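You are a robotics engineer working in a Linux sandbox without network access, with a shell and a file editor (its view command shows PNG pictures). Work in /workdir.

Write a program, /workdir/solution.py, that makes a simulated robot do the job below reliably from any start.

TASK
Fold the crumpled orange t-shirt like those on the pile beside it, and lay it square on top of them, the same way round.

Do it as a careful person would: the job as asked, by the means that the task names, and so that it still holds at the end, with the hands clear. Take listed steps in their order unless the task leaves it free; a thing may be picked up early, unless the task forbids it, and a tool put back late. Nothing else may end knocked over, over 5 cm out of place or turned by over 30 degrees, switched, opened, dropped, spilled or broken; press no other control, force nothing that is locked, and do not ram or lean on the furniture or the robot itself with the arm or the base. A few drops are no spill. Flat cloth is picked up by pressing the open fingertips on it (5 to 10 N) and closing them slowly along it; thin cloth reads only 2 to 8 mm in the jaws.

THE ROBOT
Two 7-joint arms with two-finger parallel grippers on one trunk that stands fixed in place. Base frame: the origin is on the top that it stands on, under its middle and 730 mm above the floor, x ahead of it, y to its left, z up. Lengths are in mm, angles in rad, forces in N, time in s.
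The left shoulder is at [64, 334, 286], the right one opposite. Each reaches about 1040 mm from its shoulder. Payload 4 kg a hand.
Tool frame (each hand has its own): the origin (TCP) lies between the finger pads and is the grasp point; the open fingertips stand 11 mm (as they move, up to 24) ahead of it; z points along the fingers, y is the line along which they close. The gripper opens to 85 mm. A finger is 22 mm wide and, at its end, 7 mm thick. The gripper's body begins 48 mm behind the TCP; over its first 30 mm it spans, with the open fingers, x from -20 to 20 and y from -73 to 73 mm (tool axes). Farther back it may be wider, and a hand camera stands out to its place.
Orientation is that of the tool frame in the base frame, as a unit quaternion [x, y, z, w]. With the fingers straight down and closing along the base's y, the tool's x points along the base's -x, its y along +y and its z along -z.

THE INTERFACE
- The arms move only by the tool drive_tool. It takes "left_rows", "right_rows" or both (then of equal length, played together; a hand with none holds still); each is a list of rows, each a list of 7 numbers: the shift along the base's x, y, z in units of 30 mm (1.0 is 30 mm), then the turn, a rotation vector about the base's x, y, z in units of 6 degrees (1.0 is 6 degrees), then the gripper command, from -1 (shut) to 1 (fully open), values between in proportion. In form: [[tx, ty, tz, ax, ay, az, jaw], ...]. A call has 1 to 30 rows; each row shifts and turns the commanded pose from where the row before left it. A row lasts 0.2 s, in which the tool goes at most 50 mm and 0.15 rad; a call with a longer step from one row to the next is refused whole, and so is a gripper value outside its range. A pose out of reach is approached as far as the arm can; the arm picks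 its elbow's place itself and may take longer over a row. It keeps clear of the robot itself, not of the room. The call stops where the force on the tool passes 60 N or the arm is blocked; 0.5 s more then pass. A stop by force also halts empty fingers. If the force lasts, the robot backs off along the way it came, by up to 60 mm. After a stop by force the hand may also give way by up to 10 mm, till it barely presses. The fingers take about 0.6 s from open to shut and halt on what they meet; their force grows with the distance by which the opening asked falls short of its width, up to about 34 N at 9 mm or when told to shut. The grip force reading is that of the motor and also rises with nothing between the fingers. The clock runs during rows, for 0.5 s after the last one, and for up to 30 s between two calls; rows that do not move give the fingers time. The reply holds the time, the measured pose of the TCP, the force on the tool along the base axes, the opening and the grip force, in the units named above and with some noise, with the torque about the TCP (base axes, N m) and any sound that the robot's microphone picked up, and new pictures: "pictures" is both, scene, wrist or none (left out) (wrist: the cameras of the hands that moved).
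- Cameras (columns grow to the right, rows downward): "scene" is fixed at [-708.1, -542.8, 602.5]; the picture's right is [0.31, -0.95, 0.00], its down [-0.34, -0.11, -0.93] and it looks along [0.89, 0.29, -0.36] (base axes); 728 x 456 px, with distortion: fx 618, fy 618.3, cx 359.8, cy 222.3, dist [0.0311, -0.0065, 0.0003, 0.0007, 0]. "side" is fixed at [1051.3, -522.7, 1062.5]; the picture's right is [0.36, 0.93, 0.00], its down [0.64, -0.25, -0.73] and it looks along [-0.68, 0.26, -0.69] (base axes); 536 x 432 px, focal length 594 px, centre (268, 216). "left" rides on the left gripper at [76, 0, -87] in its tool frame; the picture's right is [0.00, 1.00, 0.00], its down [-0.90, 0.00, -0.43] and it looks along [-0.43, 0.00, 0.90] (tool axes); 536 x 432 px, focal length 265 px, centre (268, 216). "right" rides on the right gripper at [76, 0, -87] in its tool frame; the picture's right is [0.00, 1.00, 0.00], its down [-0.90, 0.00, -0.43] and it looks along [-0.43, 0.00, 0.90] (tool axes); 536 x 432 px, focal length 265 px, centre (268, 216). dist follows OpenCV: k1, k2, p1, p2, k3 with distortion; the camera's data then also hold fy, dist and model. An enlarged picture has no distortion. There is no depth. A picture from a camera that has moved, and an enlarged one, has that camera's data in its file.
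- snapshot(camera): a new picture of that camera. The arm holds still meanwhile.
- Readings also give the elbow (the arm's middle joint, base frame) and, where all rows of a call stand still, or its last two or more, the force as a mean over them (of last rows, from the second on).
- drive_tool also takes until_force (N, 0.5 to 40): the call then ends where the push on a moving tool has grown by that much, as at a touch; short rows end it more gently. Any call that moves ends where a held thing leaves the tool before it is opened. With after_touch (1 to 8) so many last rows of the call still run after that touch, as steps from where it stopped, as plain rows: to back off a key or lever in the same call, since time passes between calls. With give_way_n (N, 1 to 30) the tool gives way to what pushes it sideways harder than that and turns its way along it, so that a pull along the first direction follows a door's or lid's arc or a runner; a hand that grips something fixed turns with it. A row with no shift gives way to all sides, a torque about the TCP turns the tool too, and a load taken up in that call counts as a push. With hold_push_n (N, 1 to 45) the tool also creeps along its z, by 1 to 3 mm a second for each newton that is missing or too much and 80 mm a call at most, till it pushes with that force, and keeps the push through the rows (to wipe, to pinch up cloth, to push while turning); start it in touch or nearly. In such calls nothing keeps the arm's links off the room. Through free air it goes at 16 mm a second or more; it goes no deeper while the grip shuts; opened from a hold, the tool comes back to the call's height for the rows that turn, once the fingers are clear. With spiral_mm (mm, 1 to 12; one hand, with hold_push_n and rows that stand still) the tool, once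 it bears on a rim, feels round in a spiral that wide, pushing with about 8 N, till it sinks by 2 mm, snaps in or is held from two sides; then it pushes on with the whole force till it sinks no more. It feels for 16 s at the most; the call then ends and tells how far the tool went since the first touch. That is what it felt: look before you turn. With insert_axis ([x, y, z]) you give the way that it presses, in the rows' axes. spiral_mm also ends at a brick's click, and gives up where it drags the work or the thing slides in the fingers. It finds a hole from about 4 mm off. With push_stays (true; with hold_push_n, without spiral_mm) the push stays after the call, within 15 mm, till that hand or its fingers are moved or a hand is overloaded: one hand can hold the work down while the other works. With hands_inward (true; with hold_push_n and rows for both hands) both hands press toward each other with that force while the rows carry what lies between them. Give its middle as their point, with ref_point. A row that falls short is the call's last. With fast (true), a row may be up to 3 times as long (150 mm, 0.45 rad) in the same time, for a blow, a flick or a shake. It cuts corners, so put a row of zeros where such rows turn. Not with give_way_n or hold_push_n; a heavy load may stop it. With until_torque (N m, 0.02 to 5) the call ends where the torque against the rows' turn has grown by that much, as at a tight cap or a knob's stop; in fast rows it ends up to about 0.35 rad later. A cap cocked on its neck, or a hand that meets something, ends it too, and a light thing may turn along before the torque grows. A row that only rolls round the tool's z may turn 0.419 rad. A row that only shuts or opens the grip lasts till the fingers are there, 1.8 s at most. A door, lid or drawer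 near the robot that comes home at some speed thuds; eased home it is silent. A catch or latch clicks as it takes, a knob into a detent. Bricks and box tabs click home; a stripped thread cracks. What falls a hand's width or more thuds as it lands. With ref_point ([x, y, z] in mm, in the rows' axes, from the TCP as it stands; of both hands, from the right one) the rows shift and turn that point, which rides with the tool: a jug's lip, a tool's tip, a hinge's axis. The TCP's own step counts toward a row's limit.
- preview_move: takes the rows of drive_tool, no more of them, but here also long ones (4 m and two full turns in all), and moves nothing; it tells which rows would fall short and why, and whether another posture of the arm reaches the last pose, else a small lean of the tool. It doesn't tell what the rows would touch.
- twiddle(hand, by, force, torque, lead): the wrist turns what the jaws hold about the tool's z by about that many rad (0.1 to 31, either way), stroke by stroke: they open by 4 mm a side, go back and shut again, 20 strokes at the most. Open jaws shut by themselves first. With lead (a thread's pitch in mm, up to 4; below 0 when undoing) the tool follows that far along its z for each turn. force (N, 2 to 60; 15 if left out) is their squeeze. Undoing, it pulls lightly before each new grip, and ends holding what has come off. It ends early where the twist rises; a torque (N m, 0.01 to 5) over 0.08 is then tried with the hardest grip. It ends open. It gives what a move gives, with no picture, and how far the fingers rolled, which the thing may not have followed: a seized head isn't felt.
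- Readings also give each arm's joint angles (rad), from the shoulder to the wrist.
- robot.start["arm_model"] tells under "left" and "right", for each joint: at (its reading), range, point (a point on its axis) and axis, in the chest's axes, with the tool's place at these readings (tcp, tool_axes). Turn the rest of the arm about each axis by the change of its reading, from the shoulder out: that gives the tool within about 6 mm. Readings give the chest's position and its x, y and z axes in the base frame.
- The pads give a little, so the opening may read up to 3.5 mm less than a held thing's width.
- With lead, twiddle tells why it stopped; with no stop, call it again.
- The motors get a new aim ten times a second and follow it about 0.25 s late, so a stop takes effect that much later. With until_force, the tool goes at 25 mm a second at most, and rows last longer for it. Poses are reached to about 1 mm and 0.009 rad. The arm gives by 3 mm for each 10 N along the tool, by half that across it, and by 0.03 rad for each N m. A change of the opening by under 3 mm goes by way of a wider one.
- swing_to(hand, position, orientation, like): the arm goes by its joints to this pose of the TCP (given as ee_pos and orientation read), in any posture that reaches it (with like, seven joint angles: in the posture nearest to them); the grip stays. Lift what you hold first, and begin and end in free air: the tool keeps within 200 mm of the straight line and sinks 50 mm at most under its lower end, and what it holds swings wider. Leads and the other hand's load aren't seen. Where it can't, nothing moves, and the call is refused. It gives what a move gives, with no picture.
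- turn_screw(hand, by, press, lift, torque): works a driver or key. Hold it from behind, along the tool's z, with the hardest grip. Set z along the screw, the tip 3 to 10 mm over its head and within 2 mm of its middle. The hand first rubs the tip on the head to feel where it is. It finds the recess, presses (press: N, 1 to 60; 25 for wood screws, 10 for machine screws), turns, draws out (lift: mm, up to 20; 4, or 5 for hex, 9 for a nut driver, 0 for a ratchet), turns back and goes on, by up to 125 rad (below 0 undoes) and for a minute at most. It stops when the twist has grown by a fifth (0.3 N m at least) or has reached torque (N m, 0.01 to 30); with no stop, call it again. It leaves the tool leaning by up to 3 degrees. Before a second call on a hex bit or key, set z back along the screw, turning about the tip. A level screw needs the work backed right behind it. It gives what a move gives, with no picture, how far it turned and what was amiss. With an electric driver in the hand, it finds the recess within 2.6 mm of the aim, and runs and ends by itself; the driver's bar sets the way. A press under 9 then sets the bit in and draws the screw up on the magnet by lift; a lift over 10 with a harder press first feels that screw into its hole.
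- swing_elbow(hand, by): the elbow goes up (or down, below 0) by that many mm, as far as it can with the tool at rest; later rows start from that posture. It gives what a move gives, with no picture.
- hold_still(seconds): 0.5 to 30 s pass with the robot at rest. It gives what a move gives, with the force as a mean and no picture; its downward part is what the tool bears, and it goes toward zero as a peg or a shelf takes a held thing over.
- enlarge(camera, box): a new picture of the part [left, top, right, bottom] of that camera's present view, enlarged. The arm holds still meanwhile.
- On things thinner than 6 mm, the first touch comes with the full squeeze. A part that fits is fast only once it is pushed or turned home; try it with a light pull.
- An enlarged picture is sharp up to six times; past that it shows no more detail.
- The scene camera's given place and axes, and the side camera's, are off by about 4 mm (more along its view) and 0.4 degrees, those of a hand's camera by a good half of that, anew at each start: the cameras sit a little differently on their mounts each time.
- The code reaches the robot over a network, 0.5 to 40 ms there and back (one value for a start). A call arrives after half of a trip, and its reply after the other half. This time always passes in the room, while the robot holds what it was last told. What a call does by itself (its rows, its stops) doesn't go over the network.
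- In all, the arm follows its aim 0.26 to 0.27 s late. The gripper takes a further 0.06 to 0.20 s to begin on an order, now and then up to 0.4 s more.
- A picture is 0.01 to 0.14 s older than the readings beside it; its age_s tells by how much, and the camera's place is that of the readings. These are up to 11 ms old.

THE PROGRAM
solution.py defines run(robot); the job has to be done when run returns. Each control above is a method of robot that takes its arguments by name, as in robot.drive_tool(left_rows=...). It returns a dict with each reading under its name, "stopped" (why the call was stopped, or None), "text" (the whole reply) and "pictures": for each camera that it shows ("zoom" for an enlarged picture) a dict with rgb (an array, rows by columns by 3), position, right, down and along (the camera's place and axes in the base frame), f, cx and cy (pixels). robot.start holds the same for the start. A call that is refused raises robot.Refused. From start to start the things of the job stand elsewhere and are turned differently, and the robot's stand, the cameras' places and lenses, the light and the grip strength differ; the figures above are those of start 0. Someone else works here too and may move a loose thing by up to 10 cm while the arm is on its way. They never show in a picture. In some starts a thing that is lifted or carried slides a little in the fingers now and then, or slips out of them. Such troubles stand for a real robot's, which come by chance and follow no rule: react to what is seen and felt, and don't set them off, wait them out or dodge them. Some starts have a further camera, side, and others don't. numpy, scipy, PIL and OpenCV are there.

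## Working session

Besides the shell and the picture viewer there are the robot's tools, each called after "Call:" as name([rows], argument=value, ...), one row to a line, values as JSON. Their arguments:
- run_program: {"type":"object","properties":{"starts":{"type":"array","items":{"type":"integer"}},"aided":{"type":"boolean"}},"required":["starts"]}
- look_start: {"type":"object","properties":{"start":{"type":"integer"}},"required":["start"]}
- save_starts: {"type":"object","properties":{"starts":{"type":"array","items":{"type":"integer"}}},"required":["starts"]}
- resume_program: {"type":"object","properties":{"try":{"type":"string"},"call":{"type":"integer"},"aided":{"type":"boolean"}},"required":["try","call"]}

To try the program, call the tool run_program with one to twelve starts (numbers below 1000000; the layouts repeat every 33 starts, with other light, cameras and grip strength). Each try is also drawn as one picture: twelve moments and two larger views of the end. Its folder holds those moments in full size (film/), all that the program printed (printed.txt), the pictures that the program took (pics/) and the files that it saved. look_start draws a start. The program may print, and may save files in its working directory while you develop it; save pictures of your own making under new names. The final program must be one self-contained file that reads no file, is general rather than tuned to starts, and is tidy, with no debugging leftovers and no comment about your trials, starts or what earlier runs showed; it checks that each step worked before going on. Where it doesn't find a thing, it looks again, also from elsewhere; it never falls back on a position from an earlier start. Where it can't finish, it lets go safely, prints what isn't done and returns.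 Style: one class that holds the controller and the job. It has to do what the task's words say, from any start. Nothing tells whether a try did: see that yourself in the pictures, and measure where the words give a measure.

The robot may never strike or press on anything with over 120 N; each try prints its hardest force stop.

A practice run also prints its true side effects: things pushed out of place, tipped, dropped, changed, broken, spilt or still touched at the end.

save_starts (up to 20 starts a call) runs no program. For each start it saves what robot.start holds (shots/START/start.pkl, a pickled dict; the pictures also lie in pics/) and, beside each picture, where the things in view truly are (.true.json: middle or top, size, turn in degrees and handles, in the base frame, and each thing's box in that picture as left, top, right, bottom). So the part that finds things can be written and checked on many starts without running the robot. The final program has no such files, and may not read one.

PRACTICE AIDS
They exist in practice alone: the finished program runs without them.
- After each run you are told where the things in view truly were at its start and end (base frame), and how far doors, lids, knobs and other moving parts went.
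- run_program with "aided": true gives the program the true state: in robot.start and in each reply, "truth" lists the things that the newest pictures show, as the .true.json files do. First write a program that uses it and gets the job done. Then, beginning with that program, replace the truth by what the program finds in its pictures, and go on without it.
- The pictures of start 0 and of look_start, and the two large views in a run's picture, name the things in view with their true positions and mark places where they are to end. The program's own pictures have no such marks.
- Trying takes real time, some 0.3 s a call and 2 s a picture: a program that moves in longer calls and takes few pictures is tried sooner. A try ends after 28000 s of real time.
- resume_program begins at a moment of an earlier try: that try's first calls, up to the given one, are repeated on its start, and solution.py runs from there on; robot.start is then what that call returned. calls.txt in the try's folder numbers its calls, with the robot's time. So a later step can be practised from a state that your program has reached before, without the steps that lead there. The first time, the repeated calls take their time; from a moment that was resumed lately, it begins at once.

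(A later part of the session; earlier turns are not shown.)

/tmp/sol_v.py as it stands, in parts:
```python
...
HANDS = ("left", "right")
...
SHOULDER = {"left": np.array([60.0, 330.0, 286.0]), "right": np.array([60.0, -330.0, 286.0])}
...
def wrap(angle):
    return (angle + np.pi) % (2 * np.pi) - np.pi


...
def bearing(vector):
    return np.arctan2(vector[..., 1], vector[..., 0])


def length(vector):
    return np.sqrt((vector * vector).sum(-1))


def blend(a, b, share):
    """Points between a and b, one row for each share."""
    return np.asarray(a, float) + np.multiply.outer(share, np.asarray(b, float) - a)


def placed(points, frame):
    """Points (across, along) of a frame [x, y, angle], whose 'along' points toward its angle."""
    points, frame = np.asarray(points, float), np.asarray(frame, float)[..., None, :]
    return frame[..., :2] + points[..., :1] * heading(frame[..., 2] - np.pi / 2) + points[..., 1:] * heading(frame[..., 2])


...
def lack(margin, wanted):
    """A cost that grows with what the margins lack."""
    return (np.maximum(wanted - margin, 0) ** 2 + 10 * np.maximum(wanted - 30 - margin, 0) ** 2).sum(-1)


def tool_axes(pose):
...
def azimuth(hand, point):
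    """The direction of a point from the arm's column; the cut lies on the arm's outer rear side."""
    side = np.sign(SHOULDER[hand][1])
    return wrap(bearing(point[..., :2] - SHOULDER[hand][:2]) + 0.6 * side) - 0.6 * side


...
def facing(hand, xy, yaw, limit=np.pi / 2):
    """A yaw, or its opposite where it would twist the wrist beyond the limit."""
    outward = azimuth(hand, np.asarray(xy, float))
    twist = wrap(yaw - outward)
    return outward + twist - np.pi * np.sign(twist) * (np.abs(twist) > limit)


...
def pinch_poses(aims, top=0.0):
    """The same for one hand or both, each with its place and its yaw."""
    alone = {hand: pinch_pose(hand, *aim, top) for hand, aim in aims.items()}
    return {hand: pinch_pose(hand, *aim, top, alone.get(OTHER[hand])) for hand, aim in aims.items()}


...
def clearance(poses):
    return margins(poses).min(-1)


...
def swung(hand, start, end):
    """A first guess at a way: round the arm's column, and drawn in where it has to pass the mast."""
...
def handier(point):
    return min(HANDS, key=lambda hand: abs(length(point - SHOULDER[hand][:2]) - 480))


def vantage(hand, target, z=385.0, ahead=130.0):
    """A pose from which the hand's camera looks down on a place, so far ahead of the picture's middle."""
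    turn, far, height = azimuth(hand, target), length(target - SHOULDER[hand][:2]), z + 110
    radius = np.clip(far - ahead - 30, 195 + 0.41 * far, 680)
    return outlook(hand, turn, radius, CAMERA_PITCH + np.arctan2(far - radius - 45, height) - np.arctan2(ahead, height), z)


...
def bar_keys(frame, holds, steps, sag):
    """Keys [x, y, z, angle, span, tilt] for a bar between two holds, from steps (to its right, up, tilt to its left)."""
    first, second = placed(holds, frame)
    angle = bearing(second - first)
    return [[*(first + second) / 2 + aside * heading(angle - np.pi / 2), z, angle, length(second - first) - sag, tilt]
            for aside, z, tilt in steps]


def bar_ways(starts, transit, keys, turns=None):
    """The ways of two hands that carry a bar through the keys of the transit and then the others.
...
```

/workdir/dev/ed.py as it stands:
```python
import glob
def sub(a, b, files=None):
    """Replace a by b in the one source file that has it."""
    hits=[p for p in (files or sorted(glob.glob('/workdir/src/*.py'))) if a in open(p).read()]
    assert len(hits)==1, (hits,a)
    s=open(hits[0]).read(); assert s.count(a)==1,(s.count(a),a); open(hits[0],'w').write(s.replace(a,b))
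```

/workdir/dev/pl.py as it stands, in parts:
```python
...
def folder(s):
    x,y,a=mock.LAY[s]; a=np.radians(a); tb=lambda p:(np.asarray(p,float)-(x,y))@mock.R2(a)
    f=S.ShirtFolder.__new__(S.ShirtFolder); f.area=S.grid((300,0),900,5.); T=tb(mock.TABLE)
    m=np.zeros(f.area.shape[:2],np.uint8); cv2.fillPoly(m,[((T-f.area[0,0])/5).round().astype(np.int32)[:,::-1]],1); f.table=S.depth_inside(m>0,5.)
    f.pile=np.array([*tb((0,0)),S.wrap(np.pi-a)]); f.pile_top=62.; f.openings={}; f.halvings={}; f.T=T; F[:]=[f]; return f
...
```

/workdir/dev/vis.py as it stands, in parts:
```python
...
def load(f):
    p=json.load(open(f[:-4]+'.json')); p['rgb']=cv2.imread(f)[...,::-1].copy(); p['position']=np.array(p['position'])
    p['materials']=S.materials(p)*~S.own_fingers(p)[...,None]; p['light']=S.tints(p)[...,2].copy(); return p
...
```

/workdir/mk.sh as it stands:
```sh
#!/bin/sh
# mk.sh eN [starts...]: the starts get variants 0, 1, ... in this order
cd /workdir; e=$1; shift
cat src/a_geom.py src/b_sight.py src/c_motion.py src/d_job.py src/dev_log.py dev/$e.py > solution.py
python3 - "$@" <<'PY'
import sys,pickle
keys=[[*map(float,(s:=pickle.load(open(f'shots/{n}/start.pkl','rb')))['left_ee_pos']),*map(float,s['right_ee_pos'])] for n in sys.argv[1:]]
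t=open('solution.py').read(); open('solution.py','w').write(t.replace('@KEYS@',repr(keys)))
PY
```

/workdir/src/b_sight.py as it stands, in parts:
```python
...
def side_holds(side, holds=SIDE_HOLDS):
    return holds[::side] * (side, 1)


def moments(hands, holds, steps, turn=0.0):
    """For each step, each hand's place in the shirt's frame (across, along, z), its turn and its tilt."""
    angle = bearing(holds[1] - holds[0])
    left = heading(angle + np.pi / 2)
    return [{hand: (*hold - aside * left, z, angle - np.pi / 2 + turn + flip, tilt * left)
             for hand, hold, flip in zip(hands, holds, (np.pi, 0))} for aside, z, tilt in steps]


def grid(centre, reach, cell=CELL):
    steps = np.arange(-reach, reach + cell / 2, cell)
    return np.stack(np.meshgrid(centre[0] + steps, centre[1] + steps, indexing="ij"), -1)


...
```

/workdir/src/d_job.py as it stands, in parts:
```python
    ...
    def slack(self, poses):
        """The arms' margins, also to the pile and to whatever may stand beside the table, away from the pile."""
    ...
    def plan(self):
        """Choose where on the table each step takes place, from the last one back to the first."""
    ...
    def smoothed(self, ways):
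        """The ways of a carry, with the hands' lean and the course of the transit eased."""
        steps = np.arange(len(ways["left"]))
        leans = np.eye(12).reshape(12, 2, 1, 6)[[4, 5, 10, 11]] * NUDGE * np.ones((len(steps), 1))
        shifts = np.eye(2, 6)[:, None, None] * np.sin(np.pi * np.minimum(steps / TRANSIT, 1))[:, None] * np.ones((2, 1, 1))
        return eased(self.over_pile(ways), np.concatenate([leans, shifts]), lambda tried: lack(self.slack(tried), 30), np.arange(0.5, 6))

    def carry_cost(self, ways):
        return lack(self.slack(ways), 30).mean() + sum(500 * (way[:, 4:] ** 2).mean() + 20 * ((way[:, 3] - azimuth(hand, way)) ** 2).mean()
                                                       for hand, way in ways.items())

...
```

```bash
cd /workdir; for r in 010_start10 010_start20 012_start45 013_start5; do echo == $r; grep -n -B14 -A2 "held thing left" runs/$r/log.txt | cut -c1-200 | grep -v "^.*TRUTH"; done; for p in 014 015 016 017 018 019 020 021 022; do echo $p $(ls -d runs/${p}_* 2>/dev/null | sed 's/.*start//' | sort -n | tr '\n' ' '); done
```

```text
== 010_start10
41-SHOT trail 11
42-#12 snapshot {'camera': 'scene'}
44-#13 snapshot {'camera': 'side'}
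46-tail [-357.5   22.5] error 101.38293742045552
48-#14 [928 t=51.8] drive_tool n=14 {'fast': True}
49-     l [-412.  -88.   32.] [-1.35541659e+00  9.12021889e-04 -8.43620247e-03] err [-1.7 -3.5 11.6] 0.5 F[1.7, -0.2, 17.9] w6.1 g12.9 q[ 2.46  1.02  0.1   1.09 -0.1   1.02 -1.  ]
50-     r [-410. -310.  309.] [ 2.36832151e+00  1.85273121e-03 -7.54297696e-04] err [-0.2  0.4 -0.8] 0.1 F[-0.3, 1.3, -1.9] w4.5 g3.1 q[ 2.85  0.43 -0.39  1.34  0.16  1.4  -0.86]
52-#15 [1108 t=53.8] drive_tool n=10 {'fast': True}
53-     l [-458.  167.  265.] [-1.46042691 -0.00862868  0.00235619] err [ 142.2  -78.4 -135.2] 21.4 F[0.4, 1.1, 2.7] w3.4 g22.4 q[ 2.88  0.58  0.09  1.19 -0.06  1.36 -1.33]
54-     r [-458. -261.  376.] [ 2.00108011e+00 -7.20790351e-03 -1.27927295e-04] err [141.9 -15.8 -24.2] 32.0 F[-0.5, 0.9, -0.5] w0.0 g18.3 q[ 2.87  0.53 -0.29  0.94  0.15  1.68 -1.1 ]
55:     ! stopped in row 8 (right hand): the held thing left the tool; the commanded pose is now the measured one
57:MISHAP stopped in row 8 (right hand): the held thing left the tool; the commanded pose is now the measured one
58-Traceback (most recent call last):
59-  File "solution.py", line 696, in go
60-    self.spread()
61-    ~~~~~~~~~~~^^
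62-  File "solution.py", line 608, in spread
63-    self.send(); self.shot('diagonal'); self.held(HANDS)
64-    ~~~~~~~~~^^
65-  File "solution.py", line 499, in send
66-    try: super().send(hands, **options)
67-         ~~~~~~~~~~~~^^^^^^^^^^^^^^^^^^
68-  File "solution.py", line 388, in send
69-    raise Mishap(reply["stopped"])
70:<run_path>.Mishap: stopped in row 8 (right hand): the held thing left the tool; the commanded pose is now the measured one
71-
72-SHOT mishap 15
== 010_start20
41-SHOT trail 11
42-#12 snapshot {'camera': 'scene'}
44-#13 snapshot {'camera': 'side'}
46-tail [-470.   25.] error 109.23827168167757
48-#14 [1175 t=56.6] drive_tool n=16 {'fast': True}
49-     l [-432. -100.   30.] [-0.68779766 -0.00781532 -0.00995332] err [-3.  -2.3  9.6] 0.7 F[0.6, 0.3, 13.0] w6.3 g8.1 q[ 2.5   1.08  0.2   0.98 -0.19  1.09 -1.63]
50-     r [-410. -310.  310.] [ 1.56796747e+00 -2.82884677e-03  4.00119769e-06] err [ 0.   0.5 -0.2] 0.2 F[0.5, 0.4, 0.3] w3.9 g5.2 q[ 2.84  0.42 -0.4   1.35  0.16  1.4  -1.67]
52-#15 [1290 t=58.8] drive_tool n=10 {'fast': True}
53-     l [-494.  208.  317.] [-1.24538325 -0.02608599 -0.01575086] err [105.9 -37.4 -82.6] 26.7 F[-0.4, 1.6, 1.1] w0.1 g19.4 q[ 2.93  0.62  0.    0.96  0.01  1.54 -1.68]
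54-     r [-495. -252.  386.] [ 1.5693809  -0.05942629  0.00570209] err [104.8  -7.5 -14. ] 17.5 F[1.0, -0.1, 0.3] w3.9 g5.1 q[ 2.85  0.61 -0.37  0.78  0.22  1.71 -1.54]
55:     ! stopped in row 9 (left hand): the held thing left the tool; the commanded pose is now the measured one
57:MISHAP stopped in row 9 (left hand): the held thing left the tool; the commanded pose is now the measured one
58-Traceback (most recent call last):
59-  File "solution.py", line 696, in go
60-    self.spread()
61-    ~~~~~~~~~~~^^
62-  File "solution.py", line 608, in spread
63-    self.send(); self.shot('diagonal'); self.held(HANDS)
64-    ~~~~~~~~~^^
65-  File "solution.py", line 499, in send
66-    try: super().send(hands, **options)
67-         ~~~~~~~~~~~~^^^^^^^^^^^^^^^^^^
68-  File "solution.py", line 388, in send
69-    raise Mishap(reply["stopped"])
70:<run_path>.Mishap: stopped in row 9 (left hand): the held thing left the tool; the commanded pose is now the measured one
71-
72-SHOT mishap 15
== 012_start45
94-STAGE halve [array([ 323.83, -124.66,   -1.97]), np.True_, 0.0]
95-#18 [304 t=59.9 cpu 0.2] drive_tool n=10 {'pictures': 'wrist', 'fast': True}
96-     l [ 168. -119.   92.] [ 1.18  0.01 -0.  ] err [-1.   0.4  0.9] 0.5 F[-0.8, -0.8, 0.2] w85.1 g0.1 q[ 1.3   0.62 -0.06  1.76  0.06  0.76 -2.57]
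97-     r [ 435. -231.   91.] [ 1.17 -0.    0.  ] err [-1.6  0.2  0.4] 0.2 F[0.4, -0.2, 0.0] w84.5 g0.1 q[ 0.18  0.51 -0.09  2.    0.06  0.64  0.86]
99-SHOT hover halve 18
100-#19 [388 t=68.3 cpu 0.0] drive_tool n=10 {}
101-     l [ 171. -122.   26.] [ 1.18  0.01 -0.01] err [ 2.2 -2.7  6.2] 0.8 F[1.5, -0.8, 9.2] w3.3 g36.5 q[ 1.31  0.75 -0.04  1.8   0.06  0.59 -2.57]
102-     r [ 437. -229.   26.] [ 1.18 -0.    0.01] err [0.5 1.8 6.3] 0.6 F[-2.2, 1.2, 15.8] w7.6 g4.4 q[ 0.2   0.66 -0.08  2.04  0.09  0.44  0.84]
104-  drape ['left', 'right'] least margin 29.0 at (np.int64(35), np.int64(70)) lean 0.01
105-#20 [404 t=69.4 cpu 0.0] drive_tool n=12 {'pictures': 'wrist', 'fast': True}
106-     l [ 170. -116.   74.] [ 1.18  0.01 -0.02] err [  35.   -93.6 -382.3] 32.1 F[0.1, -1.3, 5.5] w3.3 g36.7 q[ 1.29  0.64 -0.06  1.8   0.06  0.68 -2.57]
107-     r [ 439. -222.   70.] [1.18 0.   0.  ] err [ 138.8   31.9 -386.3] 32.0 F[0.5, 1.1, 2.3] w0.1 g29.4 q[ 0.2   0.56 -0.09  2.    0.09  0.58  0.82]
108:     ! stopped in row 4 (right hand): the held thing left the tool; the commanded pose is now the measured one
110:TROUBLE stopped in row 4 (right hand): the held thing left the tool; the commanded pose is now the measured one
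111-SHOT trouble 20
112-#21 snapshot {'camera': 'scene'}
== 013_start5
95-SHOT hover halve 17
96-#18 [606 t=67.4 cpu 0.0] drive_tool n=10 {}
97-     l [ 193. -166.   26.] [ 1.05  0.01 -0.01] err [ 2.6 -3.1  6.5] 0.6 F[1.3, -0.5, 10.3] w8.4 g3.7 q[ 1.58  0.85  0.44  1.63 -0.48  0.77 -1.97]
98-     r [ 424. -298.   26.] [1.04 0.   0.  ] err [-0.2  0.7  6.2] 0.2 F[-3.1, 1.9, 14.8] w6.0 g4.3 q[ 0.1   0.63  0.03  2.13 -0.05  0.39  1.01]
100-#19 [622 t=68.4 cpu 0.0] hold_still n=0 {}
101-     l [ 193. -166.   26.] [ 1.05  0.01 -0.01] err [ 2.6 -3.1  6.5] 0.6 F[1.7, -0.9, 11.7] w8.4 g3.6 q[ 1.58  0.85  0.44  1.63 -0.48  0.77 -1.97]
102-     r [ 424. -298.   26.] [1.04 0.   0.  ] err [-0.2  0.7  6.2] 0.2 F[-3.4, 0.4, 14.7] w6.0 g4.4 q[ 0.1   0.63  0.03  2.13 -0.05  0.39  1.01]
104-  drape ['left', 'right'] least margin 28.0 at (np.int64(35), np.int64(70)) lean 0.02
105-#20 [646 t=69.6 cpu 0.0] drive_tool n=12 {'pictures': 'wrist', 'fast': True}
106-     l [ 194. -149.   63.] [1.05 0.   0.01] err [  34.8 -129.4 -397.6] 34.1 F[0.1, 3.3, -2.9] w0.0 g4.6 q[ 1.59  0.77  0.47  1.66 -0.43  0.84 -1.99]
107-     r [ 426. -290.   70.] [ 1.04 -0.    0.  ] err [ 149.9  -33.  -390.9] 33.4 F[0.4, 0.1, -2.0] w3.8 g34.4 q[ 0.12  0.52  0.03  2.09 -0.04  0.54  0.97]
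108:     ! stopped in row 4 (left hand): the held thing left the tool; the commanded pose is now the measured one
110:TROUBLE stopped in row 4 (left hand): the held thing left the tool; the commanded pose is now the measured one
111-SHOT trouble 20
112-#21 snapshot {'camera': 'scene'}
014 11
015 0 1 2 3 4 6 11 17 19 23 24 27
016 1 2 4 5 6 8 9 10 11 12 13 19
017 0 3 14 15 16 17 20 21 23 25 27 29
018 0 17 24 27 33 34 35 50 57 60 62 70
019 100 101 102 104 108 110 116 118 120 122 123 126
020
021 134 136 137 138 140 141 142 144 146 149 151 153
022 160 161 162 163 164 165 166 167 168 169 170 171
```

```bash
cd /workdir; python3 - <<'EOF'
import pickle,numpy as np
s=pickle.load(open('shots/7/start.pkl','rb'))
for h in ('left','right'):
    m=s['arm_model'][h]
    print(h,[ (j['range']) for j in (m['joints'] if 'joints' in m else m)] if isinstance(m,(list,dict)) else m)
EOF
cat > dev/f7.py <<'EOF'
import sys; sys.path.insert(0,'dev')
from pl import *
import itertools
f=folder(7); rng=np.random.default_rng(0)
steps=S.SIDE_STEPS+(0,62,0)
for hands,side in itertools.product(S.ORDERS,S.SIDES):
  for flips in itertools.product((0,np.pi),repeat=2):
    out=[]
    for m in S.moments(hands,S.side_holds(side),steps):
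        base={}; 
        for (h,(u,v,z,t,tilt)),flip in zip(m.items(),flips):
            xy,tp=S.placed([(u,v),np.add((u,v),tilt)],f.pile); base[h]=np.array([*xy,z,f.pile[2]+t+flip,*(tp-xy)])
        mu=np.zeros(4); sd=0.7; best=None
        for it in range(8):
            d=mu+sd*rng.normal(size=(4000,4)); P={}
            for k,h in enumerate(hands):
                p=np.tile(base[h],(len(d),1)); p[:,4:]+=d[:,2*k:2*k+2]; az=S.azimuth(h,p[:,:3]-310*S.tool_axes(p)[2]); p[:,3]=az+S.wrap(p[:,3]-az); P[h]=p
            sl=f.slack(P); c=S.lack(sl,30)+300*(d**2).sum(1)+sum(1e4*np.maximum(S.length(p[:,4:])-1.3,0) for p in P.values())
            i=c.argmin(); mu=d[i]; sd*=0.55
        out.append('%4d@%2d %s'%(sl[i].min(),sl[i].argmin(),' '.join('%s(%.1f,%.1f)'%(h[0],*P[h][i,4:]) for h in hands)))
    print(hands,side,np.round(flips)); print('     '+'\n     '.join(out))
EOF
python3 dev/f7.py
```

```text
('left', 'right') 1 [0 0]
       29@27 l(-0.0,0.0) r(0.3,0.3)
        0@17 l(0.9,0.2) r(-0.8,0.3)
       29@25 l(0.6,0.0) r(0.7,0.1)
       29@ 4 l(0.6,0.1) r(0.6,0.0)
       29@ 4 l(0.6,0.1) r(0.6,-0.0)
('left', 'right') 1 [0. 3.]
       29@27 l(-0.0,0.0) r(0.3,0.3)
        0@17 l(0.9,0.2) r(-0.0,-0.0)
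       29@26 l(0.6,0.0) r(0.7,0.1)
       29@42 l(0.6,0.1) r(0.6,0.0)
       29@ 4 l(0.6,0.1) r(0.6,0.0)
('left', 'right') 1 [3. 0.]
       29@27 l(-0.0,0.0) r(0.3,0.3)
        0@17 l(0.9,0.2) r(-0.8,0.3)
       29@26 l(0.6,0.0) r(0.7,0.1)
       29@ 4 l(0.6,0.1) r(0.6,0.0)
       29@43 l(0.6,0.1) r(0.6,0.1)
('left', 'right') 1 [3. 3.]
       29@27 l(-0.1,0.0) r(0.2,0.5)
        0@17 l(0.9,0.2) r(-0.1,0.1)
       28@46 l(0.8,0.1) r(0.4,0.4)
       28@46 l(0.8,0.1) r(0.4,0.4)
       28@46 l(0.8,0.1) r(0.4,0.4)
('left', 'right') -1 [0 0]
       29@16 l(0.1,-0.3) r(-0.5,0.4)
       28@25 l(-0.1,-0.1) r(-0.8,0.2)
       29@39 l(-0.2,0.0) r(-0.6,-0.0)
       27@31 l(0.2,0.1) r(-0.2,0.1)
        0@32 l(0.5,0.1) r(0.0,0.5)
('left', 'right') -1 [0. 3.]
       23@25 l(-0.1,-0.2) r(1.1,0.7)
       26@44 l(-0.8,0.1) r(0.4,0.5)
        5@23 l(0.2,-0.0) r(-0.3,0.2)
       26@25 l(-0.1,-0.1) r(0.9,0.3)
       11@25 l(0.2,-0.1) r(1.0,0.2)
('left', 'right') -1 [3. 0.]
       27@ 5 l(-0.9,0.1) r(-0.1,0.4)
       28@25 l(-0.1,-0.0) r(-0.8,0.2)
       29@29 l(-0.2,0.0) r(-0.6,-0.0)
       28@31 l(-1.0,0.2) r(-0.2,0.2)
       11@25 l(-0.7,0.2) r(1.0,0.2)
('left', 'right') -1 [3. 3.]
       22@25 l(-0.3,-0.1) r(1.1,0.7)
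       26@45 l(-0.8,0.1) r(0.4,0.5)
       26@25 l(-0.5,-0.0) r(0.8,0.4)
        3@23 l(-1.1,0.3) r(-0.1,0.2)
       10@25 l(-0.7,0.2) r(1.0,0.2)
('right', 'left') 1 [0 0]
       28@42 r(-0.6,0.5) l(0.1,-0.2)
       -5@17 r(0.2,0.5) l(-0.2,-0.0)
       28@ 7 r(1.0,0.4) l(0.3,-0.3)
       29@39 r(0.7,0.4) l(0.1,-0.3)
       29@39 r(0.7,0.5) l(0.1,-0.2)
('right', 'left') 1 [0. 3.]
       25@23 r(0.5,0.8) l(-0.6,0.1)
       -5@17 r(0.2,0.5) l(-0.6,0.1)
       29@44 r(1.0,0.4) l(0.1,0.0)
       28@44 r(0.8,0.4) l(-0.1,0.1)
       28@44 r(0.7,0.5) l(-0.2,0.1)
('right', 'left') 1 [3. 0.]
       27@43 r(0.8,0.9) l(-0.5,-0.2)
        0@ 7 r(1.3,0.1) l(-0.3,0.1)
       28@ 7 r(1.0,0.4) l(0.1,-0.0)
       28@43 r(0.7,0.4) l(-0.1,0.0)
       28@43 r(0.5,0.4) l(-0.3,0.1)
('right', 'left') 1 [3. 3.]
       27@43 r(0.7,0.8) l(-0.6,0.1)
       -4@17 r(0.3,0.5) l(-0.7,0.3)
       29@38 r(1.0,0.4) l(0.1,0.0)
       28@ 0 r(0.8,0.4) l(-0.1,0.1)
       27@43 r(0.5,0.4) l(-0.3,0.1)
('right', 'left') -1 [0 0]
       19@ 5 r(-1.2,0.2) l(0.0,0.0)
       29@ 8 r(0.2,0.0) l(0.0,0.0)
       29@ 9 r(0.0,0.6) l(-0.2,0.1)
       28@ 9 r(0.3,0.4) l(0.1,-0.6)
       21@ 5 r(-1.1,-0.1) l(0.5,0.4)
('right', 'left') -1 [0. 3.]
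       19@ 5 r(-1.2,0.2) l(0.0,0.0)
       29@ 8 r(0.2,0.0) l(-0.0,0.0)
       29@ 9 r(0.0,0.6) l(-0.2,0.1)
       29@ 9 r(0.3,0.5) l(0.2,0.2)
       21@ 5 r(-1.1,-0.1) l(0.4,0.4)
('right', 'left') -1 [3. 0.]
       24@19 r(-0.3,-0.1) l(0.0,0.0)
       29@ 8 r(0.2,0.0) l(-0.0,0.0)
       29@19 r(-0.6,-0.0) l(-0.2,0.0)
       29@19 r(-0.6,-0.0) l(0.2,0.2)
       25@32 r(-0.6,-0.0) l(0.5,0.4)
('right', 'left') -1 [3. 3.]
       24@19 r(0.7,0.3) l(0.0,-0.0)
       28@46 r(0.1,0.5) l(-0.1,0.0)
       29@19 r(-0.6,-0.0) l(-0.2,-0.5)
       29@19 r(-0.7,0.1) l(0.2,0.0)
       25@33 r(-0.6,0.0) l(0.5,0.3)Traceback (most recent call last):
  File "<stdin>", line 5, in <module>
TypeError: string indices must be integers, not 'str'
```

```bash
cd /workdir; python3 - <<'EOF'
import pickle,numpy as np
s=pickle.load(open('shots/7/start.pkl','rb'))
m=s['arm_model']['left']
print(m)
EOF
sed -n 1,135p dev/mock.py
```

```text
{'at': [-0.07313, 0.26023, 0.57945, 1.57167, -0.14486, 1.35298, -2.47296], 'range': [[-3.05433, 3.05433], [-2.19911, 2.19911], [-3.05433, 3.05433], [0.03491, 2.53073], [-3.05433, 3.05433], [-2.04204, 2.04204], [-3.05433, 3.05433]], 'point': [[60.0, 330.0, -128.3], [59.6, 335.4, 0.0], [113.1, 345.7, 203.3], [170.9, 344.6, 405.7], [334.3, 465.6, 359.8], [415.6, 529.6, 336.9], [415.7, 529.4, 169.5]], 'axis': [[0.0, 0.0, -1.0], [-0.073, 0.9973, 0.0], [0.2566, 0.0188, 0.9663], [-0.5888, 0.7959, 0.1409], [0.7663, 0.6051, -0.2161], [-0.6197, 0.7848, 0.0], [0.0, 0.0, -1.0]], 'slides': [False, False, False, False, False, False, False], 'tcp': [415.7, 529.4, 27.4], 'tool_axes': [[-1.0, 0.0003, 0.0], [0.0003, 1.0, 0.0], [0.0, 0.0, -1.0]]}
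"""A cheap stand-in for the robot: perfect arms, a one-layer cloth without self-contact, flat-shaded pictures."""
import os
os.environ['OMP_NUM_THREADS'] = os.environ['OPENBLAS_NUM_THREADS'] = '1'
import numpy as np, cv2, pickle, scipy.sparse as sp
from scipy.spatial import Delaunay
from scipy.spatial.transform import Rotation as Rot
cv2.setNumThreads(1)
HANDS = ('left', 'right')
HALF = [(0, 0), (56, 16), (150, -29), (270, -107), (216, -201), (172, -190), (167, -465), (0, -465)]
KEY = [(-167, -465), (167, -465), (270, -107), (-270, -107), (0, 0)]
# robot place in the table frame and its turn
LAY = {}
for s in (2, 6, 18, 21, 25, 26, 30): LAY[s] = (-303, -248, 0)
for s in (4, 5, 8, 9, 10, 12, 14, 16, 20, 22, 28, 31, 32): LAY[s] = (-403, -247, 0)
LAY.update({11: (-503, -247, 0), 0: (-303, -298, 45), 17: (-404, -298, 45), 24: (-253, -297, 45), 27: (-353, -298, 45), 19: (-703, -348, 45),
            29: (-603, -347, 45), 3: (-753, -398, 45), 13: (-753, -398, 45), 15: (-753, -298, 45), 1: (-703, -247, -45), 23: (-503, -247, -45), 7: (-203, -148, -90)})
TABLE = np.array([(180, 150), (180, -650), (-885, -650), (-1020, -515), (-1020, 150)], float)


def R2(a): return np.array([[np.cos(a), -np.sin(a)], [np.sin(a), np.cos(a)]])


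def mesh(h=24):
    out = np.array(HALF[:-1] + [(-x, y) for x, y in HALF[-2:0:-1]], float)
    pts = []
    for a, b in zip(out, np.roll(out, -1, 0)):
        n = max(1, round(np.linalg.norm(b - a) / h)); pts += [a + (b - a) * i / n for i in range(n)]
    c = out.astype(np.float32)
    for j, y in enumerate(np.arange(-10, -480, -h * .87)):
        for x in np.arange(-288, 290, h) + (j % 2) * h / 2:
            if cv2.pointPolygonTest(c, (float(x), float(y)), True) > h * .55: pts.append((x, y))
    pts = np.array(pts); tri = Delaunay(pts).simplices
    tri = np.array([t for t in tri if cv2.pointPolygonTest(c, tuple(map(float, pts[t].mean(0))), True) > 2])
    return pts, tri


class Cloth:
    def __init__(self, bend=12.):
        self.uv, self.tri = mesh(); n = self.n = len(self.uv); self.dt = dt = .0125
        ed = {}
        for t in self.tri:
            for i in range(3): ed.setdefault(tuple(sorted((t[i], t[(i + 1) % 3]))), []).append(t[(i + 2) % 3])
        E = np.array(list(ed)); m = len(E)
        self.D = sp.csr_matrix((np.tile([1., -1], m), (np.repeat(np.arange(m), 2), E.ravel())), (m, n)); self.DT = self.D.T.tocsr()
        self.L = np.linalg.norm(self.D @ self.uv, axis=1); B = np.zeros((n, n))
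        for (a, b), o in ed.items():
            if len(o) == 2:
                ids = [a, b, *o]; w = np.linalg.svd(np.vstack([self.uv[ids].T, np.ones(4)]))[2][-1]; B[np.ix_(ids, ids)] += np.outer(w, w)
        self.k = 60.; self.A = np.eye(n) + self.k * (self.DT @ self.D).toarray() + bend * dt * dt * 200 * B
        self.pins = {}; self.inv = {}; self.key = [int(np.argmin(np.linalg.norm(self.uv - k, axis=1))) for k in KEY]
        self.x = np.column_stack([self.uv, np.full(n, 2.)]); self.v = np.zeros((n, 3)); self.air = np.zeros(n); self.t = 0; self.calm = 0

    def step(self, targets, ground):
        dt = self.dt; ids = np.concatenate([p[0] for p in self.pins.values()] + [np.zeros(0, int)]); key = tuple(ids)
        if key not in self.inv:
            A = self.A.copy(); A[ids, ids] += 3000; self.inv = {key: np.linalg.inv(A).astype(np.float32)}
        y = self.x + dt * self.v * .985; y[:, 2] -= 9810 * dt * dt; base = y.copy()
        for h, (i, off) in self.pins.items(): base[i] += 3000 * (targets[h][0] + off @ targets[h][1].T)
        g = ground(self.x); lam = getattr(self, 'lam', np.zeros((self.n, 3))); x = self.x + dt * self.v
        for it in range(8):
            d = self.D @ x; d *= (self.k * self.L / np.sqrt((d * d).sum(1) + 1e-9))[:, None]
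            x = self.x + self.inv[key] @ (base + lam + self.DT @ d - self.Ax).astype(np.float32) if it else None
            if x is None:
                self.Ax = self.A @ self.x; self.Ax[ids] += 3000 * self.x[ids]
                x = self.x + self.inv[key] @ (base + lam + self.DT @ d - self.Ax).astype(np.float32)
            lam[:, 2] = np.maximum(0, lam[:, 2] + 1.5 * (g - x[:, 2])); lam[:, :2] -= 1.5 * (x - self.x)[:, :2]
            lam[:, :2] *= np.minimum(1, .6 * lam[:, 2] / np.sqrt((lam[:, :2] ** 2).sum(1) + 1e-12))[:, None]
        x[:, 2] = np.maximum(x[:, 2], np.minimum(g, self.x[:, 2] + 6) - 1)
        self.lam = lam; self.v = (x - self.x) / dt; self.x = x; self.t += dt; self.air[x[:, 2] > g + 18] = self.t


class Refused(Exception): pass


class Robot:
    Refused = Refused

    def __init__(self, start, S=None, render=None, seed=0):
        self.S, self.render, self.rng = S, render, np.random.default_rng(seed + start)
        s0 = pickle.load(open(f'/workdir/shots/{start % 33}/start.pkl', 'rb')); x, y, a = LAY[start % 33]; a = np.radians(a)
        self.to_base = lambda p: (np.asarray(p, float) - (x, y)) @ R2(a)
        self.table, self.pile, self.pile_yaw = self.to_base(TABLE), self.to_base((0, 0)), -a
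        self.p = {h: np.array(s0[h + '_ee_pos'], float) for h in HANDS}; self.r = {h: Rot.from_quat(s0[h + '_orientation']) for h in HANDS}
        self.w = {h: 85. for h in HANDS}; self.t = 0; self.awake_t = 0; self.awake = False; self.worst = []; self.frames = []; self.ncall = 0; self.hook = None
        self.c = c = Cloth()
        import json, glob
        tr = [t for f in glob.glob(f'/workdir/shots/{start % 33}/pics/*.true.json') for t in (lambda j: j if isinstance(j, list) else j.get('things', j.get('truth')))(json.load(open(f))) if 'crew' in t['name']][0]
        cen, tip = np.array(tr['centre'][:2]), np.array(tr['own_corners'][3][:2]); u = (tip - cen) / np.linalg.norm(tip - cen)
        # a heap: zigzag pleats both ways, with one sleeve sticking out
        d = c.uv - KEY[3]; e1 = np.array([.8, -.6]); s, n = d @ e1, d @ np.array([.6, .8])
        zig = lambda v, w: w / 2 - np.abs((v + w / 2) % (2 * w) - w)
        al = np.where(s < 150, 150 - s, zig(s - 150, 130)); ac = zig(n, 130)
        c.x = np.column_stack([cen + al[:, None] * u + ac[:, None] * np.array([-u[1], u[0]]), 3 + s * .06 + np.abs(n) * .05 * (s > 80)])
        self.start = self.reply(None, HANDS); self.start['pictures'] = self.pictures(HANDS) if render else {}

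    def ground(self, x):
        q = (x[:, :2] - self.pile) @ R2(self.pile_yaw); g = np.where((np.abs(q[:, 0]) < 122) & (np.abs(q[:, 1]) < 107), 64., 2.)
        return g

    def off_table(self):
        t = self.table.astype(np.float32); return max(-cv2.pointPolygonTest(t, tuple(map(float, p[:2])), True) for p in self.c.x[::3] if p[2] < 30) if (self.c.x[::3, 2] < 30).any() else -99

    def pictures(self, cams): return {h: self.render(self, h) for h in cams} if self.render else {}

    def reply(self, pictures, moved):
        c = self.c; r = {'stopped': None, 'text': '', 't': round(self.t, 1), 'pictures': self.pictures(moved) if pictures in ('wrist', 'both') else {}}
        for h in HANDS:
            held = h in c.pins
            r.update({h + '_ee_pos': self.p[h].round(1).tolist(), h + '_orientation': self.r[h].as_quat().tolist(), h + '_width': max(self.w[h], 3. if held else .1),
                      h + '_grasp_force': 35. * (self.w[h] < 3), h + '_wrist_force': [0, 0, 0], h + '_joint angles': [0] * 7, h + '_elbow': self.elbow(h)})
        box = cv2.boxPoints(cv2.minAreaRect(c.x[:, :2].astype(np.float32)))
        r['truth'] = [{'name': 'crew', 'centre': c.x.mean(0).round().tolist(), 'own_corners': c.x[c.key[:4]].round().tolist(), 'neck': c.x[c.key[4]].round().tolist(),
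                       'corners': np.column_stack([box, 0 * box[:, 0]]).round().tolist(), 'lies_open': .9, 'top_z': c.x[:, 2].max().round()},
                      {'name': 'folded', 'centre': [*self.pile, 52], 'yaw': 90 + np.degrees(self.pile_yaw)}]
        return r

    def elbow(self, h):
        S = self.S; f = S.ShirtFolder.__new__(S.ShirtFolder); f.reply = {h + '_ee_pos': self.p[h], h + '_orientation': self.r[h].as_quat()}
        return S.arm_shape(h, f.measured(h))[0][1].tolist()

    def check(self):
        S = self.S
        if S is None: return
        poses = {}
        for h in HANDS:
            f = S.ShirtFolder.__new__(S.ShirtFolder); f.reply = {h + '_ee_pos': self.p[h], h + '_orientation': self.r[h].as_quat()}; poses[h] = f.measured(h)
        m = S.margins(poses)
        if m.min() < -3: self.worst.append((self.ncall, round(self.t, 1), int(m.argmin()), round(m.min())))

    def advance(self, goals, dur):
        c = self.c; n = max(1, round(dur / c.dt)); start = {h: (self.p[h].copy(), self.r[h]) for h in HANDS}
        if c.pins: c.calm = 0
        if self.awake and c.calm < 80:
            rv = {h: (goals[h][1] * start[h][1].inv()).as_rotvec() for h in goals}
            for i in range(1, n + 1):
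```

```bash
cd /workdir; python3 - <<'EOF'
import sys; sys.path.insert(0,'dev')
from ed import sub
sub('''def handier(point):
    return min(HANDS, key=lambda hand: abs(length(point - SHOULDER[hand][:2]) - 480))


''','')
sub('''def outlook(hand''','''def handier(point):
    """The hand that looks at a place with more ease; neither likes to reach past the mast."""
    def trouble(hand):
        way = swung(hand, outlook(hand, 0.0, 450.0, 0.3, 500.0), vantage(hand, point))
        return abs(length(point - SHOULDER[hand][:2]) - 480) + 10 * max(20 - clearance({hand: way}).min(), 0)

    return min(HANDS, key=trouble)


def outlook(hand''')
EOF
./mk.sh e14; cat > dev/hd.py <<'EOF'
import sys; sys.path.insert(0,'dev')
from pl import *
for s in range(33):
    f=folder(s); p=f.pile[:2]; old=min(S.HANDS, key=lambda hand: abs(S.length(p - S.SHOULDER[hand][:2]) - 480))
    print(s,old,S.handier(p),[round(S.clearance({h:S.swung(h,S.outlook(h,0.,450.,.3,500.),S.vantage(h,p))}).min()) for h in S.HANDS],end=' | ')
print()
for x in range(800,-400,-100):
    print('%5d'%x,''.join(S.handier(np.array([x,y],float))[0] if S.handier(np.array([x,y],float))==min(S.HANDS, key=lambda hand: abs(S.length(np.array([x,y]) - S.SHOULDER[hand][:2]) - 480)) else S.handier(np.array([x,y],float))[0].upper() for y in range(800,-801,-50)))
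EOF
python3 dev/hd.py; timeout 500 python3 dev/ri.py 7 2>&1 | tail -15; grep -E "STAGE|TROUBLE|option|drape|plans" /tmp/mock/7/log.txt | cut -c1-250 | head -40
```

```text
0 right right [65, 65] | 1 left left [64, 84] | 2 right right [61, 75] | 3 right right [84, 84] | 4 left left [62, 84] | 5 left left [62, 84] | 6 right right [61, 75] | 7 right left [19, -44] | 8 left left [62, 84] | 9 left left [62, 84] | 10 left left [62, 84] | 11 left left [64, 84] | 12 left left [62, 84] | 13 right right [84, 84] | 14 left left [62, 84] | 15 right right [84, 84] | 16 left left [62, 84] | 17 right right [67, 65] | 18 right right [61, 75] | 19 right right [83, 84] | 20 left left [62, 84] | 21 right right [61, 75] | 22 left left [62, 84] | 23 left left [61, 66] | 24 right right [64, 65] | 25 right right [61, 75] | 26 right right [61, 75] | 27 right right [66, 65] | 28 left left [62, 84] | 29 right right [83, 76] | 30 right right [61, 75] | 31 left left [62, 84] | 32 left left [62, 84] | 
  800 lllllllllllllllllrrrrrrrrrrrrrrrr
  700 lllllllllllllllllrrrrrrrrrrrrrrrr
  600 lllllllllllllllllrrrrrrrrrrrrrrrr
  500 lllllllllllllllllrrrrrrrrrrrrrrrr
  400 llllllllllllllrrlllrrrrrrrrrrrrrr
  300 llllllllllrrrrrrlllllllrrrrrrrrrr
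  200 llllllllrrrrrrrrlllllllllrrrrrrrr
  100 lllllllrrrrrrrrrllllllllllrrrrrrr
    0 lllllllrrrrrrrrrllllllllllrrrrrrr
 -100 llllllllrrrLLLLrllRRRRlllrrrrrrrr
 -200 llllllRRRRLLLLLLlRRRRRRLLLLrrrrrr
 -300 lllllRRRlllllllllrrrrrrrrLLLrrrrr
['pick_up', 'spread', 'halve', 'lay_on_pile']
start 7: t=106 awake=71 calls=38 wall=13 {(36, 27): -20, (36, 26): -20} [(43, (24, 69), 0.29, 148), (39, (54, 70), 0.08, 189), (-22, (40, 27), 0.9, 76)]
plans 2.5 {('left', 'right'): (np.float64(78608.91109679469), array([263.  ,  80.  ,  -2.66])), ('right', 'left'): (np.float64(78471.93356852197), array([302.  , 130.  ,  -0.54]))} {'right': (np.float64(79547.79862123166), array([306.  ,  34.  ,  -1.
STAGE pick_up []
STAGE spread ['left']
    option ['right', 'left'] [[195.3, 32.0, 1.4], [390.7, 273.8, 0.2]] -> [[43.3, -159.5, 1.1], [245.9, 276.6, -2.0]] 36 36 43.0 [24, 69]
  drape ['right', 'left'] [[43.3, -159.5, 1.1], [245.9, 276.6, -2.0]] least margin 43.0 at (np.int64(24), np.int64(69)) lean 0.29
STAGE halve [array([275.54,  76.92,   0.26]), 1]
    option ['right', 'left'] [[367.0, -43.4, 0.3], [294.9, 227.1, 0.3]] -> [[271.4, -12.1, -0.5], [413.2, 223.6, -0.5]] 41 41 39.0 [54, 70]
    option ['right', 'left'] [[367.0, -43.4, 3.4], [294.9, 227.1, 0.3]] -> [[271.4, -12.1, 2.6], [413.2, 223.6, -0.5]] 81 81 39.0 [54, 70]
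    option ['left', 'right'] [[367.0, -43.4, 0.3], [294.1, 226.9, 3.4]] -> [[157.8, 180.3, -2.7], [284.8, -63.7, 0.5]] 7431 2242 -46.0 [13, 41]
  drape ['right', 'left'] [[271.4, -12.1, -0.5], [413.2, 223.6, -0.5]] least margin 39.0 at (np.int64(54), np.int64(70)) lean 0.08
STAGE lay_on_pile [array([324.26, 135.84,  -0.48]), 0.0]
    option ['left', 'right'] [[162.6, 100.5, -3.6], [342.3, 6.9, 2.7]] -> [[-248.4, 300.3, -4.7], [-248.4, 102.2, 1.6]] 4873 707 -22.0 [40, 27]
    option ['left', 'right'] [[162.6, 100.5, -0.5], [342.3, 6.9, 2.7]] -> [[-248.4, 300.3, -1.6], [-248.4, 102.2, 1.6]] 8595 809 -22.0 [42, 27]
    option ['right', 'left'] [[161.7, 101.0, 2.7], [341.8, 7.2, -3.6]] -> [[-248.4, 300.3, 1.6], [-248.4, 102.2, -4.7]] 25098 9804 -67.0 [23, 39]
  drape ['left', 'right'] [[-248.4, 300.3, -4.7], [-248.4, 102.2, 1.6]] least margin -22.0 at (np.int64(40), np.int64(27)) lean 0.9
```

```bash
cd /workdir; cat > dev/f7b.py <<'EOF'
import sys; sys.path.insert(0,'dev')
from pl import *
import itertools
from scipy import ndimage
f=folder(7); f.plan(); print(f.halvings)
np.set_printoptions(precision=1,suppress=True,linewidth=220)
def searched(self,ways,W=300):
    offsets=S.grid((0,0),1.6,0.2); plain=ways; ways=dict(ways)
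    for k,hand in enumerate(2*list(ways)):
        tried=plain[hand][:,None,None]+np.pad(offsets,((0,0),(0,0),(4,0)))
        poses={**{h:w[:,None,None] for h,w in ways.items() if k}, hand:tried}
        costs=S.lack(self.slack(poses),30)+W*S.length(offsets)**2+1e5*np.maximum(S.length(tried[...,4:])-1.3,0)
        costs[0]+=1e9*S.length(offsets)
        for i in range(1,len(costs)): costs[i]+=ndimage.minimum_filter(costs[i-1],3,mode='nearest')
        flat=offsets.reshape(-1,2); path=[flat[costs[-1].argmin()]]
        for c in costs[-2::-1]: path.append(flat[np.argmin(c.ravel()+1e12*(np.abs(flat-path[-1]).max(-1)>0.3))])
        p=ndimage.gaussian_filter1d(np.array(path[::-1]),1.0,axis=0,mode='nearest'); p[0]=0
        ways[hand]=plain[hand]+np.pad(p,((0,0),(4,0)))
    return ways
if __name__=='__main__':
  for frame in (np.array([290,100,-1.57]),np.array([324.,136,-0.48]),np.array([300.,60,-1.0])):
    print('frame',frame); steps=S.SIDE_STEPS+(0,62,0)
    for hands,side in itertools.product(S.ORDERS,S.SIDES):
      for flips in itertools.product((0,np.pi),repeat=2):
        holds=S.side_holds(side); places=S.placed(holds,frame)
        keys,angle=S.bar_keys(f.pile,holds,steps,5.0),S.bearing(places[1]-places[0])
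        grips=S.pinch_poses({h:(p,S.facing(h,p,angle+fl,np.pi)) for h,p,fl in zip(hands,places,flips)},0)
        rise=[*S.blend(places.mean(0),frame[:2],0.6),keys[0][2]-20,angle,keys[0][4],0]
        ways=S.bar_ways({h:g+S.TEST_LIFT*S.UP for h,g in grips.items()},[rise,keys[0]],keys[1:])
        if not (hands[0]=='right' and side<0): continue
        t=time.time(); w1=searched(f,ways); t=time.time()-t; w2=f.smoothed(w1); s=f.slack(w2); s1=f.slack(w1)
        print(hands,side,np.round(flips),'plain',round(f.carry_cost(ways)),'dp',round(f.carry_cost(w1)),s1.min().round(),'smooth',round(f.carry_cost(w2)),s.min().round(),np.unravel_index(s.argmin(),s.shape),'t %.1f'%t)
        for h in hands: print('    ',h,w2[h][[12,18,24,29,34,44,54,64],4:].round(1).tolist())
EOF
python3 dev/f7b.py 2>&1 | sed 's/np.int64//g'
```

```text
{('left', 'right'): (np.float64(78585.41390910668), array([263.  ,  80.  ,  -2.66])), ('right', 'left'): (np.float64(78447.15848889957), array([302.  , 134.  ,  -0.52]))}
frame [290.  100.   -1.6]
('right', 'left') -1 [0 0] plain 458413 dp 53871 -353.0 smooth 7024 -103.0 ((22), (20)) t 0.7
     right [[-0.0, 0.1], [-0.0, 0.2], [-0.4, 0.2], [-0.5, 0.0], [-0.9, -0.0], [-0.6, 0.1], [-0.6, 0.0], [-0.6, 0.0]]
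     left [[-0.1, -0.1], [-0.2, -0.2], [-0.3, -1.1], [-0.3, -1.5], [-0.4, -1.7], [-0.3, -1.4], [0.0, -1.3], [0.5, -1.4]]
('right', 'left') -1 [0. 3.] plain 103412 dp 555 -25.0 smooth 456 -25.0 ((0), (46)) t 0.7
     right [[-0.0, 0.1], [-0.1, 0.5], [-0.5, 0.5], [-0.7, 0.1], [-1.0, -0.1], [-0.9, 0.0], [-0.7, 0.0], [-0.6, 0.0]]
     left [[-0.0, -0.6], [-0.1, -0.0], [0.0, 0.0], [0.4, 0.2], [0.3, 0.2], [0.2, 0.1], [0.4, 0.1], [0.6, 0.1]]
('right', 'left') -1 [3. 0.] plain 499399 dp 57695 -353.0 smooth 7497 -89.0 ((22), (20)) t 0.8
     right [[-0.1, 0.0], [-0.5, 0.1], [-1.4, 0.2], [-1.5, -0.0], [-1.5, -0.2], [-1.5, -0.0], [-1.3, -0.2], [-1.4, -0.2]]
     left [[-0.1, 0.0], [-0.1, 0.0], [-0.2, -0.8], [-0.3, -1.3], [-0.4, -1.6], [-0.2, -1.3], [0.0, -1.2], [0.5, -1.3]]
('right', 'left') -1 [3. 3.] plain 127948 dp 4075 -46.0 smooth 3118 -40.0 ((34), (5)) t 0.6
     right [[-0.1, 0.0], [-0.6, 0.1], [-1.4, 0.2], [-1.5, 0.0], [-1.6, -0.2], [-1.5, -0.0], [-1.2, -0.2], [-1.2, -0.2]]
     left [[-0.0, 0.0], [-0.0, 0.1], [0.0, 0.0], [0.0, 0.0], [0.0, 0.2], [-0.2, 0.1], [0.3, 0.0], [0.5, 0.4]]
frame [324.  136.   -0.5]
('right', 'left') -1 [0 0] plain 482219 dp 28771 -353.0 smooth 12634 -115.0 ((21), (20)) t 0.7
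     right [[0.2, 0.2], [-0.1, 0.0], [-0.4, 0.1], [-0.5, -0.1], [-0.9, -0.1], [-0.6, 0.0], [-0.6, 0.0], [-0.6, 0.0]]
     left [[-0.3, -0.6], [-0.5, -0.4], [-0.5, -0.8], [-0.5, -0.9], [-0.6, -0.9], [-0.3, -0.7], [-0.0, -0.9], [0.5, -0.9]]
('right', 'left') -1 [0. 3.] plain 102964 dp 644 -21.0 smooth 432 -21.0 ((0), (43)) t 0.7
     right [[0.1, 0.4], [-0.2, 0.5], [-0.5, 0.5], [-0.7, 0.1], [-1.0, -0.1], [-0.9, 0.0], [-0.7, 0.0], [-0.6, 0.0]]
     left [[-0.1, -0.5], [-0.0, 0.1], [0.0, 0.1], [0.4, 0.2], [0.3, 0.2], [0.2, 0.1], [0.4, 0.0], [0.6, 0.1]]
('right', 'left') -1 [3. 0.] plain 521746 dp 32639 -353.0 smooth 15238 -115.0 ((21), (20)) t 0.8
     right [[0.2, 0.2], [-0.0, 0.0], [-1.0, 0.2], [-1.2, -0.0], [-1.2, -0.2], [-1.2, -0.0], [-1.1, -0.2], [-1.2, -0.2]]
     left [[-0.3, -0.6], [-0.5, -0.3], [-0.5, -0.8], [-0.5, -0.9], [-0.6, -0.9], [-0.3, -0.7], [-0.0, -0.9], [0.5, -0.9]]
('right', 'left') -1 [3. 3.] plain 126526 dp 4213 -46.0 smooth 3168 -40.0 ((34), (5)) t 0.7
     right [[0.0, 0.3], [-0.2, 0.0], [-1.3, 0.2], [-1.5, 0.0], [-1.6, -0.2], [-1.5, -0.1], [-1.2, -0.3], [-1.2, -0.2]]
     left [[-0.0, -0.0], [0.0, 0.0], [0.0, 0.0], [0.0, 0.0], [0.0, 0.2], [-0.2, 0.1], [0.3, 0.0], [0.5, 0.4]]
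frame [300.  60.  -1.]
('right', 'left') -1 [0 0] plain 464192 dp 28233 -353.0 smooth 10172 -109.0 ((20), (20)) t 0.7
     right [[0.0, 0.0], [0.0, 0.0], [-0.4, 0.1], [-0.5, -0.1], [-0.9, -0.1], [-0.6, 0.0], [-0.6, 0.0], [-0.6, 0.0]]
     left [[0.0, -0.4], [-0.2, -0.5], [-0.1, -1.1], [-0.2, -1.4], [-0.3, -1.5], [-0.2, -1.2], [0.1, -1.2], [0.5, -1.2]]
('right', 'left') -1 [0. 3.] plain 103707 dp 519 -25.0 smooth 445 -25.0 ((0), (46)) t 0.8
     right [[-0.0, 0.1], [-0.1, 0.5], [-0.5, 0.5], [-0.7, 0.1], [-1.0, -0.1], [-0.9, 0.0], [-0.7, 0.0], [-0.6, 0.0]]
     left [[-0.0, -0.6], [-0.1, 0.0], [0.0, 0.1], [0.4, 0.2], [0.3, 0.2], [0.2, 0.1], [0.3, 0.1], [0.6, 0.1]]
('right', 'left') -1 [3. 0.] plain 504037 dp 32031 -353.0 smooth 14736 -110.0 ((20), (20)) t 0.7
     right [[0.0, 0.0], [-0.1, 0.0], [-1.0, 0.3], [-1.2, -0.0], [-1.2, -0.2], [-1.2, -0.0], [-1.1, -0.2], [-1.2, -0.2]]
     left [[-0.1, -0.4], [-0.2, -0.6], [-0.1, -1.3], [-0.2, -1.6], [-0.3, -1.8], [-0.2, -1.4], [0.1, -1.3], [0.5, -1.4]]
('right', 'left') -1 [3. 3.] plain 126749 dp 4013 -46.0 smooth 3077 -40.0 ((34), (5)) t 0.8
     right [[-0.1, 0.0], [-0.3, 0.1], [-1.3, 0.3], [-1.5, 0.0], [-1.6, -0.2], [-1.5, -0.0], [-1.2, -0.2], [-1.2, -0.2]]
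     left [[0.0, 0.0], [-0.0, 0.1], [0.0, 0.0], [0.0, 0.0], [0.0, 0.2], [-0.2, 0.1], [0.3, 0.0], [0.5, 0.4]]
```

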